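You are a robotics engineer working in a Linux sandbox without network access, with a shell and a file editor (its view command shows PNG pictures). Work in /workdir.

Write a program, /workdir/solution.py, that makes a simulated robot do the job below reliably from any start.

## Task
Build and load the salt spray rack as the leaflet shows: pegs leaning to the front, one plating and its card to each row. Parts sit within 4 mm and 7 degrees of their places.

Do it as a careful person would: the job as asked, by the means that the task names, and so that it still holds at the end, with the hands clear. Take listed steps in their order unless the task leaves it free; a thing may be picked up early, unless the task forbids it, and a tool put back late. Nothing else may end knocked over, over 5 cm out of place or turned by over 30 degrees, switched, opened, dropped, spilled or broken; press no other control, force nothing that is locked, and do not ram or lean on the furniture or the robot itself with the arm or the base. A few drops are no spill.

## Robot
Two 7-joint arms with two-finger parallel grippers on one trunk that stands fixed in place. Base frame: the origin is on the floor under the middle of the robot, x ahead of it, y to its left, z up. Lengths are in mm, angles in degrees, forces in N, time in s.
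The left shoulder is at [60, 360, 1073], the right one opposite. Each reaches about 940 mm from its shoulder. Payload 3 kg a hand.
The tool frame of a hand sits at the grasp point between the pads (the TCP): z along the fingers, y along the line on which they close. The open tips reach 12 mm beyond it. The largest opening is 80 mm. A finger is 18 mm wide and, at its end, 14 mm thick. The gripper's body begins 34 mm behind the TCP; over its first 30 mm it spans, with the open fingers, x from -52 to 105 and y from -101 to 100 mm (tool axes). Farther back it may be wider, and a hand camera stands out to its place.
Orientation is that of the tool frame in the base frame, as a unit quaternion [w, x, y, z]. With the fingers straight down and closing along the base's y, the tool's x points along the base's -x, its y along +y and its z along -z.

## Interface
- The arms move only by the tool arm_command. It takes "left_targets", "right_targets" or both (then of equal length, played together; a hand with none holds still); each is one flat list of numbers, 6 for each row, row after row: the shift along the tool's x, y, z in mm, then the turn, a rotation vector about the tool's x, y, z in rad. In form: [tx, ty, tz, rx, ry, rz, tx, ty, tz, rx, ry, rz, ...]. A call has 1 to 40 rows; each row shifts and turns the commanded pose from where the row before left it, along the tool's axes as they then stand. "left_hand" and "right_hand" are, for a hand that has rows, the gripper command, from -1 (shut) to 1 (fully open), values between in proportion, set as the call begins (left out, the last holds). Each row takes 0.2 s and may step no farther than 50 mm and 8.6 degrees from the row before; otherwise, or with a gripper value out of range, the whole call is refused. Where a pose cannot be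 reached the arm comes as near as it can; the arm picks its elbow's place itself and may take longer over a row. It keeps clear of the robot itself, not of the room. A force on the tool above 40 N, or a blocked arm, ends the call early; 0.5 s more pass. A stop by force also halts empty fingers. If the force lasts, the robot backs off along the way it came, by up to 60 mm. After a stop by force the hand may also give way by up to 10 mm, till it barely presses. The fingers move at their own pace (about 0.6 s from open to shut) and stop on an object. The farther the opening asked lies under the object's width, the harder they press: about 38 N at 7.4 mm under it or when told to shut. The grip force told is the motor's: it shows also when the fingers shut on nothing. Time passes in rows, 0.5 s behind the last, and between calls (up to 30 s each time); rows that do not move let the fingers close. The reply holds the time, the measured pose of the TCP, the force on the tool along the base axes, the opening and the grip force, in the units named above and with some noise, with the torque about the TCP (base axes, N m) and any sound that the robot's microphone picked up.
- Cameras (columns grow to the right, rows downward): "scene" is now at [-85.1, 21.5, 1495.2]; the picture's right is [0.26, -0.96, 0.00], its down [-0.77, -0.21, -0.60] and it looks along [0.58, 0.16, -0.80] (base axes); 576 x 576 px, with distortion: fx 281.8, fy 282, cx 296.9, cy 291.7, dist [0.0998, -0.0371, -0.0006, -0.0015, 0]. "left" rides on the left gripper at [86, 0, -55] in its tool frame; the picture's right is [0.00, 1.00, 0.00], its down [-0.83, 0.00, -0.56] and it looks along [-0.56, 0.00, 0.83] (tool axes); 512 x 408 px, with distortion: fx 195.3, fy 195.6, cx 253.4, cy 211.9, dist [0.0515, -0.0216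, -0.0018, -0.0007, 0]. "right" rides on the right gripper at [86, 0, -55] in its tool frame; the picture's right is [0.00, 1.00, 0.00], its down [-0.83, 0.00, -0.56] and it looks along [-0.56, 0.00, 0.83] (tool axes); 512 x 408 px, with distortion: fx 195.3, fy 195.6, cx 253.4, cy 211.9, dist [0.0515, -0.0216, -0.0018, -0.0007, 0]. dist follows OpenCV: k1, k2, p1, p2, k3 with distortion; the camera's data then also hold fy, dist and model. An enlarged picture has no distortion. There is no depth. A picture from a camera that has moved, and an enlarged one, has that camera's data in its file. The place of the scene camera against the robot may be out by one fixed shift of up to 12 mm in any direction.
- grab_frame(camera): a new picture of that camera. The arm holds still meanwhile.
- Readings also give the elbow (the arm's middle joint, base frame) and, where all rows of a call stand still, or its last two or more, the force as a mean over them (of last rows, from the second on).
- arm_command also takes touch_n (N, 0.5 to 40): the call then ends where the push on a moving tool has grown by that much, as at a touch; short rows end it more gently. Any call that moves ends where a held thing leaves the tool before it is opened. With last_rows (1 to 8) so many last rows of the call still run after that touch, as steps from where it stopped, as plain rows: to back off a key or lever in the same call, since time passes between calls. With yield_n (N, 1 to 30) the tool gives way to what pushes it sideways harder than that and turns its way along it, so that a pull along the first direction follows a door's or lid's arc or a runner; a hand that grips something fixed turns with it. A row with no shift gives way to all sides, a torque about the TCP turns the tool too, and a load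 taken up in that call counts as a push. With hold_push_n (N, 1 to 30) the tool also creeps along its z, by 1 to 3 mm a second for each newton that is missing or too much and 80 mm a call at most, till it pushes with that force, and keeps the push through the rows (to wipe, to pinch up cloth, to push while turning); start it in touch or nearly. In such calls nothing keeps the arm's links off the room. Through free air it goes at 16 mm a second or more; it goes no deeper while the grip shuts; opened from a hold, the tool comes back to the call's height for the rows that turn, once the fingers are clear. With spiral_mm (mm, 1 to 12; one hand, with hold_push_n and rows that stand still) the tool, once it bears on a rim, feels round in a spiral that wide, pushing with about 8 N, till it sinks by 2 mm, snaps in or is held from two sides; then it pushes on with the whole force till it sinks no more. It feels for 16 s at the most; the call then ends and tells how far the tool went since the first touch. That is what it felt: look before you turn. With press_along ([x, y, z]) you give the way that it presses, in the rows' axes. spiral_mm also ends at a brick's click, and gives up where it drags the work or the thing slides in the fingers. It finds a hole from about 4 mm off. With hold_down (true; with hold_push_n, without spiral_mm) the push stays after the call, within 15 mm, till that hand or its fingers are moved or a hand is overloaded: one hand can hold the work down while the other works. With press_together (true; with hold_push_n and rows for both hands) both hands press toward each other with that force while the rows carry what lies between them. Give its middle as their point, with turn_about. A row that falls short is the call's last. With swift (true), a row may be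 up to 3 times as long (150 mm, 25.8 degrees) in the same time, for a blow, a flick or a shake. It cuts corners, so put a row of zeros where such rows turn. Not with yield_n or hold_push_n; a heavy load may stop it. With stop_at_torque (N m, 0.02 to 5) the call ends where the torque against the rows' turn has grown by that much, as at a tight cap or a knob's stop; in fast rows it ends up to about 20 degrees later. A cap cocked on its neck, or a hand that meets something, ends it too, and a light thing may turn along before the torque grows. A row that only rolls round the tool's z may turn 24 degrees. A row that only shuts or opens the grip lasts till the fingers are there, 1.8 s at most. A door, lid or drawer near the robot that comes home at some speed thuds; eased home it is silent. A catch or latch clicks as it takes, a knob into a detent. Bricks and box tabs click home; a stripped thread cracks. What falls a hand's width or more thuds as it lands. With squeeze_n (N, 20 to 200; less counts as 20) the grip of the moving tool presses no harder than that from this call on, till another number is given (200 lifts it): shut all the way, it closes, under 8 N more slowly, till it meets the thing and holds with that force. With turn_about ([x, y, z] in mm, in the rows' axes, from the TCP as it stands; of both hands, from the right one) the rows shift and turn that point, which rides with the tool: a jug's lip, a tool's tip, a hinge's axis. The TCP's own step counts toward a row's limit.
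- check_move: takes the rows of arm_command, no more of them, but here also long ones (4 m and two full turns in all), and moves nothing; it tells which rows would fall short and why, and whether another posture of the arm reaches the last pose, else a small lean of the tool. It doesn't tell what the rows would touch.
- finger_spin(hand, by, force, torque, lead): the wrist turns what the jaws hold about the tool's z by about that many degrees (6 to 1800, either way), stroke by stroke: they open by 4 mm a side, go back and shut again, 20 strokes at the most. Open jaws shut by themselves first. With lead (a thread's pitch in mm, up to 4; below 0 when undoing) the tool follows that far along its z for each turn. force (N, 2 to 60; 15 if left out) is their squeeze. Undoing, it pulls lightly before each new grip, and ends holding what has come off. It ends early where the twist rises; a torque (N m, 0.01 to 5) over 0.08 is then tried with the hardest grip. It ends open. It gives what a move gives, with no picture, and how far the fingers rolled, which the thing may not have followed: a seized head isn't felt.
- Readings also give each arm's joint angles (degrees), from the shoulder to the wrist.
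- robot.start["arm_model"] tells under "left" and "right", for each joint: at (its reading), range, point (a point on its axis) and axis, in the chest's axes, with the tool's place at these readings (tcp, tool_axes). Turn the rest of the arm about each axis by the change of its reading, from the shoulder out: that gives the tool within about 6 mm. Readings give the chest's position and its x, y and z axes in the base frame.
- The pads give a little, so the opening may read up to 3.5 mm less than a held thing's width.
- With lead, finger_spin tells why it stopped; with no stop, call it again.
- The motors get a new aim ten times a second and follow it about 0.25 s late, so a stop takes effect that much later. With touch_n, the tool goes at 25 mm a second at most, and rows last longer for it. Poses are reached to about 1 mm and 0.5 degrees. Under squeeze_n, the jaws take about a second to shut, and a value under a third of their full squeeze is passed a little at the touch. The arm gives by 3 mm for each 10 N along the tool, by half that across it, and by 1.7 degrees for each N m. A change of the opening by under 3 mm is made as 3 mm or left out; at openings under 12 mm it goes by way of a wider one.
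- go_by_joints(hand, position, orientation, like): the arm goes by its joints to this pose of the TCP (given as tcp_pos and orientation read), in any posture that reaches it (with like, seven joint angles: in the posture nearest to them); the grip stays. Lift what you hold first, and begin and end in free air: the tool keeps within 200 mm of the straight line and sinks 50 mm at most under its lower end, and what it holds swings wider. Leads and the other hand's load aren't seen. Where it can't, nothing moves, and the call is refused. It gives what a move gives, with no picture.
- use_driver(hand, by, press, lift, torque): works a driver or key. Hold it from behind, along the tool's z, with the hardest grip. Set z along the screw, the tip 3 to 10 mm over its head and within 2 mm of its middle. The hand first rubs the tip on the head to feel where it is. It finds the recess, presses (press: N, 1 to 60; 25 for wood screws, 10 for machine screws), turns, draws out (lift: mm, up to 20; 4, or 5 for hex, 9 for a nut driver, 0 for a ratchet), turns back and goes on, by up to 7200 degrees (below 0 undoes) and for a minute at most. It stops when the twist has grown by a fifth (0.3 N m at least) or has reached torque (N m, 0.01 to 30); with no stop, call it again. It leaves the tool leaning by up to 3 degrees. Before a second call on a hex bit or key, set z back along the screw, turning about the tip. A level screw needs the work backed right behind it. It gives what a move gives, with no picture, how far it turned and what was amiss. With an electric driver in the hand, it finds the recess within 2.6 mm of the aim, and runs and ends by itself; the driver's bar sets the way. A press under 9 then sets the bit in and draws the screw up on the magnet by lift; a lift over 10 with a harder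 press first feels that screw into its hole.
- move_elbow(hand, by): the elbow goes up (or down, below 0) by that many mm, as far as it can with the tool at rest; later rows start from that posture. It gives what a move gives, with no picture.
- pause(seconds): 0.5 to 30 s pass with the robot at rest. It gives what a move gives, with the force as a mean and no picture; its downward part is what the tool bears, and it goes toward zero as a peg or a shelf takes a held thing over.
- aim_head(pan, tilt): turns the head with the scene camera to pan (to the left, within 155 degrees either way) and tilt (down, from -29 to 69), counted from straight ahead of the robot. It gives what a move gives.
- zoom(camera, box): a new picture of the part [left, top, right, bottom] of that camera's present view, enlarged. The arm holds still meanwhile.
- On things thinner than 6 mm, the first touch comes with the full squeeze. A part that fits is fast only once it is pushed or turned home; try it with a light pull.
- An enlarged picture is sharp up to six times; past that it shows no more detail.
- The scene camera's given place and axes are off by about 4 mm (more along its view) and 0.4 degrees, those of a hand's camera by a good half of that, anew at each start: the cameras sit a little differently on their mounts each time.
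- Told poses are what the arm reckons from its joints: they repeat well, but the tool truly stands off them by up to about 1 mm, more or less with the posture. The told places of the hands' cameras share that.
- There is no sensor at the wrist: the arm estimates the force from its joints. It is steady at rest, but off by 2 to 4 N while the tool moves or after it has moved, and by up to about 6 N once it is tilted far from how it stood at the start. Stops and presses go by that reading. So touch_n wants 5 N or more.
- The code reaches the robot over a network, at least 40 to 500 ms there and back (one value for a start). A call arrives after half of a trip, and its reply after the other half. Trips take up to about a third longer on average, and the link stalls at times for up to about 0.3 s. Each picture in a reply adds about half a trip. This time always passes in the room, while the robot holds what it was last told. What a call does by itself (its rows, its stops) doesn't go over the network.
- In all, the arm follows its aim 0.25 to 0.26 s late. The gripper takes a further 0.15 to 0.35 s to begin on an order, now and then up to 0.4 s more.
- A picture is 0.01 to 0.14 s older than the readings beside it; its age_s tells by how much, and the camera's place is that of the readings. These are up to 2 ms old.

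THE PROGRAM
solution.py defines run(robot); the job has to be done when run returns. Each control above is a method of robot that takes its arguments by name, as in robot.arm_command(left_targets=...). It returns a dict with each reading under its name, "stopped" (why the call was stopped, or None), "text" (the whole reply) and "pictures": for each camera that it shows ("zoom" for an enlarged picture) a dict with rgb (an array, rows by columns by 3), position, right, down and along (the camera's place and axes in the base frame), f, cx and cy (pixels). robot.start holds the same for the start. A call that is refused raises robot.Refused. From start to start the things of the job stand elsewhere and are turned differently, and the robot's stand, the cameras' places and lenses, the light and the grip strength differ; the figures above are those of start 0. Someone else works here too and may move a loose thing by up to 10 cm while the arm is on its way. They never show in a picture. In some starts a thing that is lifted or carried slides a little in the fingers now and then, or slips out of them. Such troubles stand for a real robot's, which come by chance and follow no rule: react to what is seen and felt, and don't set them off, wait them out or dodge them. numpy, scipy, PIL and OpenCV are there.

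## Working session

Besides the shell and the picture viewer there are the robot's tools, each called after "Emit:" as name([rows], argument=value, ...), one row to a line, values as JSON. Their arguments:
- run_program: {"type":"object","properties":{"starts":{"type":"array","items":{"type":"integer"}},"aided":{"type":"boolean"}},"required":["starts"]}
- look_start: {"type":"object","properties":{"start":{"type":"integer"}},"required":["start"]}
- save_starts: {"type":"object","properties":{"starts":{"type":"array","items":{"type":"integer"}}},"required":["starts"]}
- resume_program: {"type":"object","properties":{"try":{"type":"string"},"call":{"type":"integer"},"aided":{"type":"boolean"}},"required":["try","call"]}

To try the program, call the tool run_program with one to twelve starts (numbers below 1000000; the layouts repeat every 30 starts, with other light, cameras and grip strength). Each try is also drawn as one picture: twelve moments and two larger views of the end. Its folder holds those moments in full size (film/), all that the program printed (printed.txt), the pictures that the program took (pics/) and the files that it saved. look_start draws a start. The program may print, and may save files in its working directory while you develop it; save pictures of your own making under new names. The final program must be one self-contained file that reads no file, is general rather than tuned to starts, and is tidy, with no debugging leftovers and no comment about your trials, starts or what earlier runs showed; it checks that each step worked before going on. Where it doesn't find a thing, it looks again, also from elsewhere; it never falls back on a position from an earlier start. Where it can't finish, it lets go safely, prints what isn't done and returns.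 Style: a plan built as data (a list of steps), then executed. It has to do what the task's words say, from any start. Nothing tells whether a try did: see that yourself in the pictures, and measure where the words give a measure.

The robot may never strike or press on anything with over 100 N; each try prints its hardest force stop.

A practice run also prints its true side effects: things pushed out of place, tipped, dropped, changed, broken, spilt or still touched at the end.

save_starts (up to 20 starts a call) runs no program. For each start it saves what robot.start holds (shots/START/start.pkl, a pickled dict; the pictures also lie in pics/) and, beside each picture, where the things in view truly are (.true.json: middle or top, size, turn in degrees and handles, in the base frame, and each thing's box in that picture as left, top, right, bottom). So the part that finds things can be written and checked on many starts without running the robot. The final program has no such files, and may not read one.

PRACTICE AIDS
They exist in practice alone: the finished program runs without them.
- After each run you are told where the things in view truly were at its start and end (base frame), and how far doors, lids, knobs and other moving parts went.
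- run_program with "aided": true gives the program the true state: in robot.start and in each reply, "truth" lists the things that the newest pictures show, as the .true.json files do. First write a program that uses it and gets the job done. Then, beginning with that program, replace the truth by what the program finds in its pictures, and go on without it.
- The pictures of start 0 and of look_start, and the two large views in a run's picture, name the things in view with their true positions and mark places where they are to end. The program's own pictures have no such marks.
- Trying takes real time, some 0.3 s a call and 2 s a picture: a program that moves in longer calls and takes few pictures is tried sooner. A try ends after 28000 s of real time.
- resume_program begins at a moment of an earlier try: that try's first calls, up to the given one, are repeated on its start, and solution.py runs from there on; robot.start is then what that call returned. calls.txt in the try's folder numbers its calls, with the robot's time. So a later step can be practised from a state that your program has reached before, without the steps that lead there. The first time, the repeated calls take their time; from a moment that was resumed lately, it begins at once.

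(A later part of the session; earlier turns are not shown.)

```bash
            if not arm.is_wound_up and gap(arm.pose, arm.parking)[0] > 10:
                with contextlib.suppress(Setback):
                    self.travel(arm, arm.parking)
            if arm.is_wound_up or gap(arm.pose, arm.parking)[0] > 10:
                arm.unwind()

    def call_on(self, arm):
        self.park(*(other for other in self.arms if other is not arm or arm.is_wound_up))

    def overlook(self, point, radius, arms=None):
        """Brings a hand's camera over the point, at another place than the last few times; returns that arm."""
        distance, options = 150 + 1.2 * radius, []
        arms = arms or [arm for arm in self.arms if arm.part] or self.arms
        for arm, yaw, pitch, slant in itertools.product(arms, range(-180, 180, 45), (0, 15), (15, 30, 45)):
            turned = pose(yaw=yaw) @ DOWN @ pose(pitch=pitch)
            eye = point - distance * apply(pose(yaw=yaw, pitch=-slant), (0, 0, -1))
            tool = pose(*eye - apply(turned, arm.mount[:3, 3])) @ turned
            stale = sum(max(0, 1 - np.linalg.norm(eye - old) / (0.55 * distance)) for old in self.eyes[-3:])
            hidden = any(fixture.hides(eye, np.array([point + (0, 0, 25)]))[0] for fixture in self.fixtures.values())
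            away, turn = gap(arm.pose, tool)
            if slant + pitch <= 45:
                options.append((arm.strain(tool) + slant / 8 + turn / 90 + away / 400 + 12 * stale + 20 * hidden, arm, tool, eye))
        roomy = (option for option in sorted(options, key=lambda o: o[0]) if self.room(option[1].bodies(option[2], Arm.OPEN), 30) >= 30)
        for _, arm, tool, eye in itertools.islice(roomy, 6):
            self.call_on(arm)
            if arm.can_reach([tool]):
                self.travel(arm, tool)
                if not arm.part:
                    arm.grip(Arm.OPEN)
                self.eyes.append(eye)
                return arm
        raise Setback("there is no room to look from above")

    # -- looking

    def scene_view(self, area, height=80):
        return self.scene.view(self.scene_pose, box(*area, (BENCH, BENCH + height)))

    def scene_sights(self):
        """The bench in strips, each with its view, while the arms are out of the way."""
        self.park(*self.arms)
        depth, (right, left) = self.area
        borders = np.linspace(right, left, 5)
        return [(self.scene_view((depth, (a - 140, b + 140))), (depth, (a - 15, b + 15))) for a, b in zip(borders, borders[1:])]

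    def hand_view(self, spot, radius, arms=None):
        arm = self.overlook(spot, radius, arms)
        view = arm.look(box(*around(spot, radius), (BENCH, BENCH + 60)))
        view.screens += arm.bodies(arm.pose)[1:]
        return view

    def find_base(self, view, area, lift=1.0):
        """The base in that area, by the best of several fits: its front face and its top can pass for each other."""
        for _, base in detect([(view, area)], BASE, "grey", pose(z=BENCH), (-135, -45), lift=lift):
            guesses = [base.moved(pose(x)) for x in (0, -12, 12, -24, 24)]
            result, base = max(((settle(guess, [view], 4, 0.8, lift=lift), guess) for guess in guesses), key=lambda f: f[0].support)
            if result.support > self.LIKELY:
                return base.moved(result.move)
        raise Setback("the base is not in sight")

    def survey(self):
        """Calibrates the cameras and finds the bench, the base and what stands behind it."""
        for arm in self.arms:
            arm.go([arm.clear_of_bench, arm.parking])
        overview = self.scene_view(self.area, 300)
        base = self.find_base(overview, self.area, lift=6)
        close = self.scene.view(self.scene_pose, padded([base], 30))
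        seen = self.find_base(close, around(base.centre, 40), lift=5)
        self.scene.white = overview.white = np.median(close.rgb[close.silhouette([seen])], axis=0)
        self.rack["base"] = base = Body(BASE, flat(seen.pose))
        self.correct_scene(base.pose @ inv(seen.pose), overview)
        for arm in self.arms[::-1]:
            calibrated = arm.calibrate()
            view = self.hand_view(base.centre, 150, [arm])
            arm.camera.white = view.white = np.median(view.rgb[view.silhouette([base]) & ~view.silhouette(view.screens)], axis=0)
            if not (calibrated or arm.calibrate()):
                raise Setback(f"the {arm.side} camera does not show the fingers")
        seen = flat(self.find_base(view, around(base.centre, 130)).pose)
        if gap(base.pose, seen)[0] < 25:
            self.correct_scene(seen @ inv(base.pose), overview)
        base.pose = seen

    def correct_scene(self, move, overview):
        """Shifts the head camera's pose, and finds the bench's edges, the wall and the leaflet with it."""
        self.scene_pose = overview.pose = move @ self.scene_pose
        overview.eye = overview.pose[:3, 3]
        xs, ys = np.arange(100, 1000, 3.0), np.arange(-600, 900, 3.0)
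        green = overview.flatten(overview.likeness("bench"), xs, ys, BENCH) > 0.5
        self.area = tuple(axis[np.flatnonzero(counts > 0.2 * counts.max())[[0, -1]]] for axis, counts in ((xs, green.sum(1)), (ys, green.sum(0))))
        back = self.area[0][1]
        self.fixtures["wall"] = Body(WALL, pose(back))
        behind = ((back - 130, back), around(self.rack["base"].centre, 250)[1])
        self.find_fixture("leaflet", [(overview, behind)], LEAFLET, "paper", (-105, -75))

    def find_fixture(self, name, sights, solid, colour, yaws):
        for quality, body in detect(sights, solid, colour, pose(z=BENCH), yaws):
            if quality > self.LIKELY:
                self.fixtures[name] = body

    def missing(self, kind, colour):
        """How many parts of that sort are neither in the rack, nor in a hand, nor seen lying about."""
        wanted = sum(step.kind is kind and step.colour == colour and step.name not in self.rack for step in PLAN)
        known = [*self.loose, *(arm.part for arm in self.arms if arm.part)]
        return wanted - sum(part.kind is kind and part.colour == colour for part in known)

    def missing_sorts(self):
        return [sort for sort in self.SORTS if self.missing(*sort) > 0]

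    def take_stock(self):
        """Finds the missing parts: with the head camera, then with the hands' cameras, first where it showed likely ones."""
        sights = self.scene_sights()
        self.find_fixture("stand", sights, STAND, "wood", (-180, 0))
        self.find_fixture("tray", sights, TRAY, "white", (-90, 90))
        doubtful = []
        for kind, colour in sorted(self.missing_sorts(), key=lambda sort: -sort[0].solid.size):
            for quality, body in detect(sights, kind.solid, colour, kind.rests[0], kind.yaws, self.missing(kind, colour), self.things()):
                if quality > (self.SURE if kind in (ENDS, BARS) else self.LIKELY):
                    self.loose.append(Part(body.solid, body.pose, colour, kind))
                else:
                    doubtful.append(body.centre)
        self.map_bare_bench(self.scene_view(self.area))
        depth, (right, left) = self.area
        sweep = [np.array([np.mean(depth), y, BENCH]) for y in np.linspace(left - 150, right + 150, 5)]
        fellows = [part.centre for part in self.loose if any(part.kind is kind for kind, _ in self.missing_sorts())]
        sweep.sort(key=lambda spot: sum(np.linalg.norm(spot - centre) for centre in fellows or [self.rack["base"].centre]))
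        for spot in doubtful + sweep:
            if self.missing_sorts():
                self.review(spot, 210)

    def map_bare_bench(self, view):
        """Notes, for each place on the bench, how far it is to an edge or to a thing that is none of the known ones."""
        xs, ys = (np.arange(low, high, 5.0) for low, high in self.area)
        known = view.silhouette([thing for thing in self.things() if thing.solid is not WALL])
        bare = view.flatten(np.maximum(view.match("bench"), known), xs, ys, BENCH) > 0.5
        distances = 5 * ndimage.distance_transform_edt(ndimage.binary_closing(bare, iterations=2))
        self.bare = RegularGridInterpolator((xs, ys), distances, bounds_error=False, fill_value=0)

    def confirm(self, part, view, shift, least):
        """Corrects a loose part's pose by a view; tells whether it is there."""
        others, turn = self.things(part), 100 * shift / part.solid.size
        result = settle(part, [view], shift, turn, others, *((shift, turn) if part.askew else (min(1.5, shift / 2), 0.3)))
        seen = part.moved(result.move)
        if result.support < least or view.colour_share(seen, part.colour, others) < 0.3:
            return False
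        part.pose = seen.pose
        return True

    def review(self, spot, radius=150):
        """Looks round a spot from above, forgets the parts that are gone and finds the missing ones."""
        spot = np.r_[spot[:2], BENCH]
        views = [self.hand_view(spot, radius)]
        for part in [part for part in self.loose if np.linalg.norm(part.centre - spot) < 0.8 * radius]:
            if views[0].shows(part.corners).mean() > 0.9 and not self.confirm(part, views[0], 2.5, 0.5):
                self.loose.remove(part)
        if self.missing_sorts():
            views.append(self.hand_view(spot, radius))
        for kind, colour in self.missing_sorts():
            for quality, part in hunt(views, around(spot, radius), kind, colour, self.missing(kind, colour), self.things()):
                if quality > self.SURE:
                    self.loose.append(part)

    def shift_rack(self, move):
        for body in self.rack.values():
            body.pose = move @ body.pose

    def find_rack(self):
        """Looks at the base from above and takes the rack to be where it now stands."""
        base, rack = self.rack["base"], list(self.rack.values())
        view = self.hand_view(base.centre, 210)
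        result = fit(rack, [view], base.pose, (6, 6, 1, 0.2, 0.2, 2), self.things(*rack))
        if result.support < self.SURE:
            self.shift_rack(flat(self.find_base(view, around(base.centre, 130)).pose) @ inv(base.pose))
            result = fit(rack, [view], base.pose, (3, 3, 1, 0.2, 0.2, 1), self.things(*rack))
        self.shift_rack(level(result.move, base.centre))
''')
sub('src/10_geometry.py','import functools','import contextlib\nimport functools')
sub('src/10_geometry.py','from scipy.spatial import ConvexHull','from scipy.interpolate import RegularGridInterpolator\nfrom scipy.spatial import ConvexHull')

open('src/60_job.py','w').write('''

# ---------------------------------------------------------------- choosing grasps and places

def cheapest(options, extra, count):
    """The cheapest options, which begin with a cost, once a further cost that is slow to reckon has been added."""
    ranked = []
    for cost, *option in sorted(options, key=lambda o: o[0]):
        if len(ranked) >= count and cost > ranked[count - 1][0]:
            break
        ranked.append((cost + extra(*option), *option))
        ranked.sort(key=lambda o: o[0])
    return ranked[:count]


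def way_out(place, tool):
    """The way in which the hand comes to a part and leaves it: upward, or along the part's axis if that is near it."""
    up = place[:3, 2] * np.sign(place[2, 2]) if abs(place[2, 2]) > 0.9 else np.array([0.0, 0.0, 1.0])
    return unit(up - (up @ tool[:3, 1]) * tool[:3, 1])


@dataclass(eq=False)
class Reach:
    """A grasp on a part at some place."""
    place: np.ndarray
    grasp: Grasp
    part: Part = None
    cramp: float = None

    def __post_init__(self):
        self.tool = self.place @ self.grasp.pose
        self.slant = (tilt(self.tool) / 25) ** 2

    def raised(self, height):
        return pose(*height * way_out(self.place, self.tool)) @ self.tool


class Planner:
    """Weighs grasps and places by the room that they leave the hand and the reach that they ask of the arm."""
    STEEPEST, AFFORDABLE = 66.0, 45.0

    def __init__(self, bench):
        self.bench = bench
        self.mishaps = []

    def reaches(self, kind, grasp, place, part=None):
        found = [Reach(place @ symmetry, grasp, part) for symmetry in kind.symmetries]
        return [reach for reach in found if tilt(reach.tool) < self.STEEPEST]

    def cramp(self, reach, ignoring=()):
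        """A cost for how little room the open hand has at the grasp and on its way there, and for mishaps with it."""
        if reach.cramp is None:
            bench, solid = self.bench, hand_solid(round(reach.grasp.width + 7))
            hands = [Body(solid, reach.tool), Body(solid, reach.raised(35))]
            room = min(12, 4 * bench.top.clearance(hands[0], 3) + 4, 4 * reach.part.clearance(hands[0], 3) + 2 if reach.part else 12)
            for thing in [*bench.shoulders, *bench.things(reach.part, *ignoring)]:
                clearance = min(hand.clearance(thing, 12) for hand in hands)
                room = min(room, 3 * clearance + 3 if thing.solid in (TRAY, STAND, BASE) else clearance)
            failures = sum(away < 8 and turn < 12 for away, turn in (gap(reach.tool, tool) for tool in self.mishaps))
            reach.cramp = ((12 - room) / 4) ** 2 + 10 * max(0, 1 - room) + 8 * failures
        return reach.cramp

    def effort(self, arm, reach, before):
        """A cost for bringing the tool to a grasp from where it was before."""
        spins = [arm.spin_and_tilt(tool)[0] for tool in (before, reach.tool)]
        return arm.strain(reach.tool) + reach.slant + gap(before, reach.tool)[0] / 200 + abs(spins[1] - spins[0]) / 120

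    def first_in_reach(self, ranked, limit):
        for cost, arm, take, *put in ranked:
            if cost < limit:
                self.bench.call_on(arm)
                if arm.can_reach([T for reach in (take, *put) for T in (reach.raised(60), reach.tool, reach.raised(60))]):
                    return arm, take, *put
        return None

    def to_seat(self, parts, goal):
        """The arm and the grasps, at one of the parts and at the goal, of the best way to put it in; None if there is none."""
        kind, options = parts[0].kind, []
        for grasp in kind.grasps:
            takes = [take for part in parts for take in self.reaches(kind, grasp, part.pose, part)]
            puts = self.reaches(kind, grasp, goal)
            for arm in self.bench.arms:
                first, second = ([(self.effort(arm, r, arm.pose), arm.spin_and_tilt(r.tool)[0], r) for r in reaches] for reaches in (takes, puts))
                options += [(grasp.cost + a + b + abs(s - t) / 90 + np.linalg.norm(take.tool[:3, 3] - put.tool[:3, 3]) / 150, arm, take, put)
                            for (a, s, take), (b, t, put) in itertools.product(first, second)]
        return self.first_in_reach(cheapest(options, lambda arm, take, put: self.cramp(take) + self.cramp(put), 10), self.AFFORDABLE)

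    def to_take(self, parts, grasps, penalty):
        """The arm and the grasp of the best way to take one of the parts, with a penalty for each grasp; None if there is none."""
        options = []
        for grasp in grasps:
            cost = grasp.cost + penalty(grasp)
            for part, arm in itertools.product(parts, self.bench.arms):
                options += [(cost + self.effort(arm, take, arm.pose), arm, take) for take in self.reaches(part.kind, grasp, part.pose, part)]
        return self.first_in_reach(cheapest(options, lambda arm, take: self.cramp(take), 10), 2 * self.AFFORDABLE)

    def stances(self, kind, grasp):
        """The ways to set a part down from that grasp, each with a cost, best first: standing is better than lying."""
        found, hand = [], hand_solid(round(grasp.width + 7))
        for rest, lean in itertools.product(kind.rests[kind.lean is None:], {0, kind.lean or 0, -(kind.lean or 0)}):
            for reach in (Reach(rest @ symmetry, grasp) for symmetry in kind.symmetries):
                place = reach.tool @ pose(pitch=lean) @ inv(grasp.pose)
                body = Body(kind.solid, place)
                reach = Reach(pose(*-body.centre[:2], BENCH - body.corners[:, 2].min()) @ place, grasp)
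                room = self.bench.top.clearance(Body(hand, pose(500) @ reach.tool), 8)
                if tilt(reach.tool) < self.STEEPEST and room > 0:
                    found.append((25 * (rest is not kind.rests[0]) + abs(lean) / 6 + reach.slant + (8 - room) / 2, reach))
        return sorted(found, key=lambda f: f[0])

    def to_bench(self, arm):
        """The grasp at the best free place for what the arm holds."""
        bench, solid = self.bench, arm.part.solid
        stances = self.stances(arm.part.kind, Grasp(inv(arm.hold), arm.grasp.width, 0, 0)) or self.stances(arm.part.kind, arm.grasp)
        spots = box(*(np.arange(low + 30, high - 20, 30) for low, high in bench.area), (0,))
        options = []
        for spot in spots[bench.bare(spots[:, :2]) > 35]:
            cost = np.linalg.norm(spot[:2] - arm.held.centre[:2]) / 100 + np.linalg.norm(spot[:2] - bench.rack["base"].centre[:2]) / 100
            headroom = min(Body(HEADROOM, pose(*spot[:2], BENCH)).clearance(thing, 0) for thing in bench.things())
            ground = min(Body(NUT, pose(*spot[:2], BENCH)).clearance(thing, 30) for thing in bench.things())
            if ground > 5:
                options.append((cost - headroom / 4 + (30 - ground) / 4 + max(0, 80 - bench.bare(spot[:2])[0]) / 8, spot))
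        reaches = [(cost, Reach(pose(*spot, yaw) @ stances[0][1].place, stances[0][1].grasp))
                   for cost, spot in sorted(options, key=lambda o: o[0])[:40] for yaw in range(0, 360, 30)]

        def crowding(_, put):
            body = Body(solid, put.place)
            room = min(bench.bare(body.corners[:, :2]).min() - 10, *(body.clearance(thing, 25) for thing in bench.things()))
            return self.cramp(put) + (25 - room) / 3 + 100 * (room < 3)
        choice = self.first_in_reach(cheapest([(cost + self.effort(arm, put, arm.pose), arm, put) for cost, put in reaches], crowding, 10), 100)
        if choice is None:
            raise Setback("there is no free place on the bench")
        return choice[1]

    def stand_shift(self, card, group, home):
        """The small slide of the stand, first in the group, that gives one of its cards the most room; None if it has enough."""
        bench, stand = self.bench, group[0]

        def tightness(move):
            takes = [(take.grasp.cost + take.slant, take) for grasp in CARDS.grasps for take in self.reaches(CARDS, grasp, move @ card.pose)]
            return cheapest(takes, lambda take: self.cramp(take, group), 1)[0][0]

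        def is_free(body):
            return all(body.clearance(thing, 6) >= 6 for thing in bench.things(*group)) and bench.bare(body.corners[:, :2]).min() > 0
        present = tightness(pose())
        if present < 5:
            return None
        moves = [(np.hypot(x, y) / 30 + abs(yaw) / 18, pose(x, y) @ home @ pose(yaw=yaw) @ inv(stand.pose))
                 for x, y, yaw in itertools.product((0, -12, -24, -35), (0, -12, -24, -35), (0, 9, 18)) if np.hypot(x, y) < 38]
        for cost, move in cheapest([(cost, move) for cost, move in moves if is_free(stand.moved(move))], tightness, 1):
            return move if cost < present - 1 else None
        return None


# ---------------------------------------------------------------- the job

class Job:
    APPROACH, LIFT, HOVER = 65.0, 35.0, 8.0
    ATTEMPTS, ROUNDS = 7, 2
    OFF, TURNED = 3.2, 5.5

    def __init__(self, robot):
        self.bench = Bench(robot)
        self.planner = Planner(self.bench)
        self.setbacks = Setback, robot.Refused
        self.arm = self.bench.arms[0]
        self.symmetry = self.stand_home = None
        self.least = 0.7

    def goal(self, step):
        return self.bench.rack[step.guides[0]].pose @ step.seat

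    def mishap(self, tool, what):
        self.planner.mishaps.append(tool)
        return Setback(what)

    # -- taking

    def sight(self, part, shift):
        view = self.arm.look(padded([part], 2 * shift + 4))
        if not self.bench.confirm(part, view, shift, self.least - 0.1 * part.askew):
            self.bench.loose.remove(part)
            raise Setback("the part is not where it was seen")

    def seize(self, arm, take):
        """Closes the fingers on a loose part; returns its pose in the tool's frame."""
        self.arm, part, grasp = arm, take.part, take.grasp
        part.pose = take.place
        self.bench.travel(arm, take.raised(self.APPROACH))
        arm.grip(grasp.width + 7)
        self.sight(part, 3.0)
        take = Reach(part.pose, grasp)
        if arm.feel([take.raised(self.APPROACH - 15), take.tool]) and gap(arm.pose, take.tool)[0] > 3:
            raise self.mishap(take.tool, "the hand touched something on its way down")
        self.sight(part, 1.0)
        if gap(part.pose @ grasp.pose, arm.pose)[0] > 1.8:
            arm.feel([part.pose @ grasp.pose])
        offset = untwist(inv(part.pose @ grasp.pose) @ arm.pose)
        arm.grip(grasp.width - grasp.pinch)
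        if not -3.5 < arm.opening - grasp.width < 1.2:
            arm.grip(grasp.width + 7)
            self.bench.loose.remove(part)
            raise self.mishap(take.tool, "the fingers did not close on the part")
        return inv(grasp.pose @ twist(offset * [1, 0, 1, 0, 1, 0]))

    def take(self, arm, take):
        hold = self.seize(arm, take)
        self.bench.loose.remove(take.part)
        arm.part, arm.grasp, arm.hold = take.part, take.grasp, hold
        arm.go([pose(*self.LIFT * way_out(take.place, arm.pose)) @ arm.pose])

    def check_hold(self):
        """Looks whether the part has slid in the fingers, and takes the simplest slide that explains the picture."""
        arm = self.arm
        view = arm.look(padded([arm.held], 8))
        slides = (0.15, 0.15, 0.15, 0.2, 0.2, 0.2), (0.2, 0.15, 5, 0.2, 1, 0.2), (4, 0.15, 5, 0.2, 6, 0.2), (4, 1, 5, 4, 8, 8)
        fits = [fit([arm.held], [view], arm.pose, spread) for spread in slides]
        best = max(fits, key=lambda f: f.support - 0.08 * fits.index(f))
        if best.support < self.least - 0.2:
            raise Setback("the part does not lie in the fingers as it did")
        if np.linalg.norm(arm.held.moved(best.move).corners - arm.held.corners, axis=1).max() > 0.7:
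            arm.hold = inv(arm.pose) @ best.move @ arm.held.pose

    def release(self, way):
        arm = self.arm
        arm.part = None
        arm.grip(arm.grasp.width + 6)
        arm.go([pose(*50 * way) @ arm.pose])

    # -- making room

    def set_down(self):
        """Lowers the held part onto a free place until it touches, lets go and looks how it lies."""
        arm = self.arm
        with contextlib.suppress(Setback):
            self.check_hold()
        put = self.planner.to_bench(arm)
        self.bench.travel(arm, pose(z=self.LIFT) @ put.tool)
        arm.feel([pose(z=-12) @ put.tool], step=3, force=7)
        self.release(way_out(pose(), arm.pose))
        self.bench.review(put.place[:3, 3], 60 + arm_part_size(put))

    def move_aside(self, parts):
        """Takes one of the parts to a free place, and stands it up there if the hand has room for that."""
        kind, planner = parts[0].kind, self.planner
        choice = planner.to_take(parts, kind.grasps + kind.rough_grasps,
                                 lambda grasp: min((cost for cost, _ in planner.stances(kind, grasp)), default=np.inf))
        if choice is None:
            raise Setback("no grasp has room and reach")
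        self.take(*choice)
        self.set_down()

    def free_card(self, card):
        """Slides the stand a little, by one of its cards, if that card has too little room for the hand."""
        bench, stand = self.bench, self.bench.fixtures.get("stand")
        cards = [part for part in bench.loose if stand and part.kind is CARDS and stand.surrounds(part.pose[:3, 3], 0) and part.pose[2, 2] > 0.98]
        if card not in cards:
            return
        group = [stand, *cards]
        self.stand_home = stand.pose if self.stand_home is None else self.stand_home
        move = self.planner.stand_shift(card, group, self.stand_home)
        choice = None if move is None else self.planner.to_take(cards, CARDS.grasps, lambda grasp: 0)
        if choice:
            self.seize(*choice)
            arm, start = self.arm, self.arm.pose
            arm.feel([move @ start], step=3)
            for body in group:
                body.pose = level(arm.pose @ inv(start), start[:3, 3]) @ body.pose
            arm.grip(choice[1].grasp.width + 7)
            arm.go([pose(z=self.APPROACH) @ arm.pose])
            view = arm.look(padded(group, 15))
            result = fit(group, [view], pose(*start[:3, 3]), (3, 3, 1, 0.2, 0.2, 5), bench.things(*group))
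            for body in group:
                body.pose = level(result.move, stand.centre) @ body.pose

    # -- putting in

    def aim(self, step, shift):
        """The seat as the hand's camera shows it."""
        bench, arm = self.bench, self.arm
        self.check_hold()
        guides = [bench.rack[name] for name in step.guides]
        goal = self.goal(step) @ self.symmetry
        view = arm.look(padded([Body(step.kind.solid, goal)], 45))
        result = fit(guides, [view], pose(*goal[:3, 3]), (shift, shift, 1.0, 0.2, 0.2, shift / 3), [*bench.things(*guides), arm.held])
        if result.support < self.least - 0.1:
            raise Setback("the rack is not where it was seen")
        bench.shift_rack(level(result.move, goal[:3, 3]))
        return result.move @ goal

    def insert(self, step):
        bench, arm, hover = self.bench, self.arm, step.kind.depth + self.HOVER
        outward = inv(self.symmetry)[:3, 2]

        def over(seat, height):
            return seat @ pose(*height * outward) @ inv(arm.hold)
        bench.travel(arm, over(self.goal(step) @ self.symmetry, hover + 30))
        seat = self.aim(step, 2.0)
        if arm.feel([over(seat, hover + 20), over(seat, hover)]):
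            raise self.mishap(over(seat, 0), "the part touched something over its seat")
        for _ in range(3):
            seat = self.aim(step, 0.8)
            arm.feel([over(seat, hover - 4), over(seat, -1.0)], step=2.5, force=12)
            if (inv(seat) @ arm.held.pose)[:3, 3] @ outward < 2.0:
                break
            arm.feel([over(seat, hover)], force=25)
        else:
            raise self.mishap(over(seat, 0), "the part does not go home")
        bench.rack[step.name] = Part(step.kind.solid, seat, step.colour, step.kind)
        self.release(seat[:3, :3] @ outward)

    def measure(self, arm, step, part):
        """The part as a fresh look shows it against its guides; None if it is not near its seat."""
        bench = self.bench
        guides = [bench.rack[name] for name in step.guides]
        view = arm.look(padded([part], 40))
        rack = fit(guides, [view], pose(*part.centre), (1, 1, 1, 0.2, 0.2, 0.3), [part, *bench.things(*guides)])
        seen = part.moved(rack.move)
        own = fit([seen], [view], pose(*seen.centre), (1.2, 1.2, 1.2, *[80 / part.solid.size] * 3), bench.things())
        seen = seen.moved(own.move)
        if own.support < 0.45 or view.colour_share(seen, part.colour, bench.things()) < 0.2:
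            return None
        return Part(part.solid, inv(rack.move) @ seen.pose, part.colour, part.kind, askew=True)

    def verify(self, step, arm):
        """Makes sure that a step's part is home, by a second look from elsewhere if the first leaves doubt."""
        bench = self.bench
        expected = bench.rack.pop(step.name)
        places = [Body(expected.solid, self.goal(step) @ symmetry) for symmetry in step.kind.symmetries]
        for again in (False, True):
            if again:
                bench.rack[step.name] = expected
                arm = bench.overlook(expected.centre, 30)
                del bench.rack[step.name]
            part = self.measure(arm, step, expected)
            if part:
                off, turned = np.linalg.norm(places[0].centre - part.centre), min(gap(place.pose, part.pose)[1] for place in places)
                if off < self.OFF and turned < self.TURNED:
                    bench.rack[step.name] = expected
                    print(f"{step.name}: {off:.1f} mm and {turned:.1f} degrees from its place")
                    return
        if part:
            bench.loose.append(part)
            raise Setback(f"the part sits {off:.1f} mm and {turned:.1f} degrees from its place")
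        raise Setback("the part is not at its place")

    # -- the steps

    def fetch(self, step):
        """Takes up a part for the step, with a grasp that can put it in."""
        for _ in range(4):
            parts = [part for part in self.bench.loose if part.kind is step.kind and part.colour == step.colour]
            if not parts:
                raise Setback("no such part is in sight")
            self.free_card(parts[0])
            choice = self.planner.to_seat(parts, self.goal(step))
            if choice:
                arm, take, put = choice
                self.symmetry = inv(self.goal(step)) @ put.place
                return self.take(arm, take)
            self.move_aside(parts)
        raise Setback("the part cannot be brought into a pose to be put in")

    def recover(self, step, attempt):
        """Draws the hand out of whatever went wrong and looks at what has changed there."""
        arm, bench = self.arm, self.bench
        spot = arm.pose[:3, 3]
        if bench.room(arm.bodies(arm.pose), 20) < 20:
            arm.feel([pose(z=40) @ arm.pose], step=15, force=25)
        if arm.part:
            bench.find_rack()
            if self.symmetry is None or attempt % 2 == 0:
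                self.set_down()
            return
        seated = Part(step.kind.solid, self.goal(step), step.colour, step.kind)
        if bench.missing(step.kind, step.colour) > 0 and np.linalg.norm(spot - seated.centre) < 120:
            bench.rack[step.name] = seated
            with contextlib.suppress(Setback):
                return self.verify(step, bench.overlook(seated.centre, 30))
        bench.review(spot)
        if bench.missing(step.kind, step.colour) > 0:
            bench.take_stock()

    def see_through(self, step):
        searches = 0
        for attempt in range(self.ATTEMPTS):
            self.least = 0.7 - 0.03 * attempt
            try:
                if attempt:
                    self.recover(step, attempt)
                    searches += self.bench.missing(step.kind, step.colour) > 0
                if step.name not in self.bench.rack:
                    if not self.arm.part:
                        self.symmetry = None
                        self.fetch(step)
                    self.insert(step)
                    self.verify(step, self.arm)
                return
            except self.setbacks as setback:
                print(f"{step.name}: {setback}")
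            if searches >= 2:
                break
        if self.arm.part:
            self.set_down()

    def run(self):
        bench = self.bench
        bench.survey()
        bench.take_stock()
        for step in PLAN:
            if all(name in bench.rack for name in step.guides):
                self.see_through(step)
        bench.park(*bench.arms)
        print("not done:", [step.name for step in PLAN if step.name not in bench.rack])


def run(robot):
    Job(robot).run()
''')
sub('src/60_job.py','''        self.release(way_out(pose(), arm.pose))
        self.bench.review(put.place[:3, 3], 60 + arm_part_size(put))''','''        body = arm.held
        self.release(way_out(pose(), arm.pose))
        self.bench.review(body.centre, 50 + body.solid.size / 2)''')
sub('src/50_bench.py','''                if quality > self.SURE:
                    self.loose.append(part)
''','''                if quality > self.SURE:
                    if kind is CARDS and part.pose[2, 2] < 0.9 and is_upside_down(part, max(views, key=lambda view: view.silhouette([part]).sum())):
                        part.pose = part.pose @ pose(z=40, pitch=180)
                    self.loose.append(part)
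''')
sub('src/30_vision.py','''@dataclass
class Fit:''','''@dataclass(eq=False)
class Fit:''')
E
./build.sh
```

```text
1571 solution.py
```

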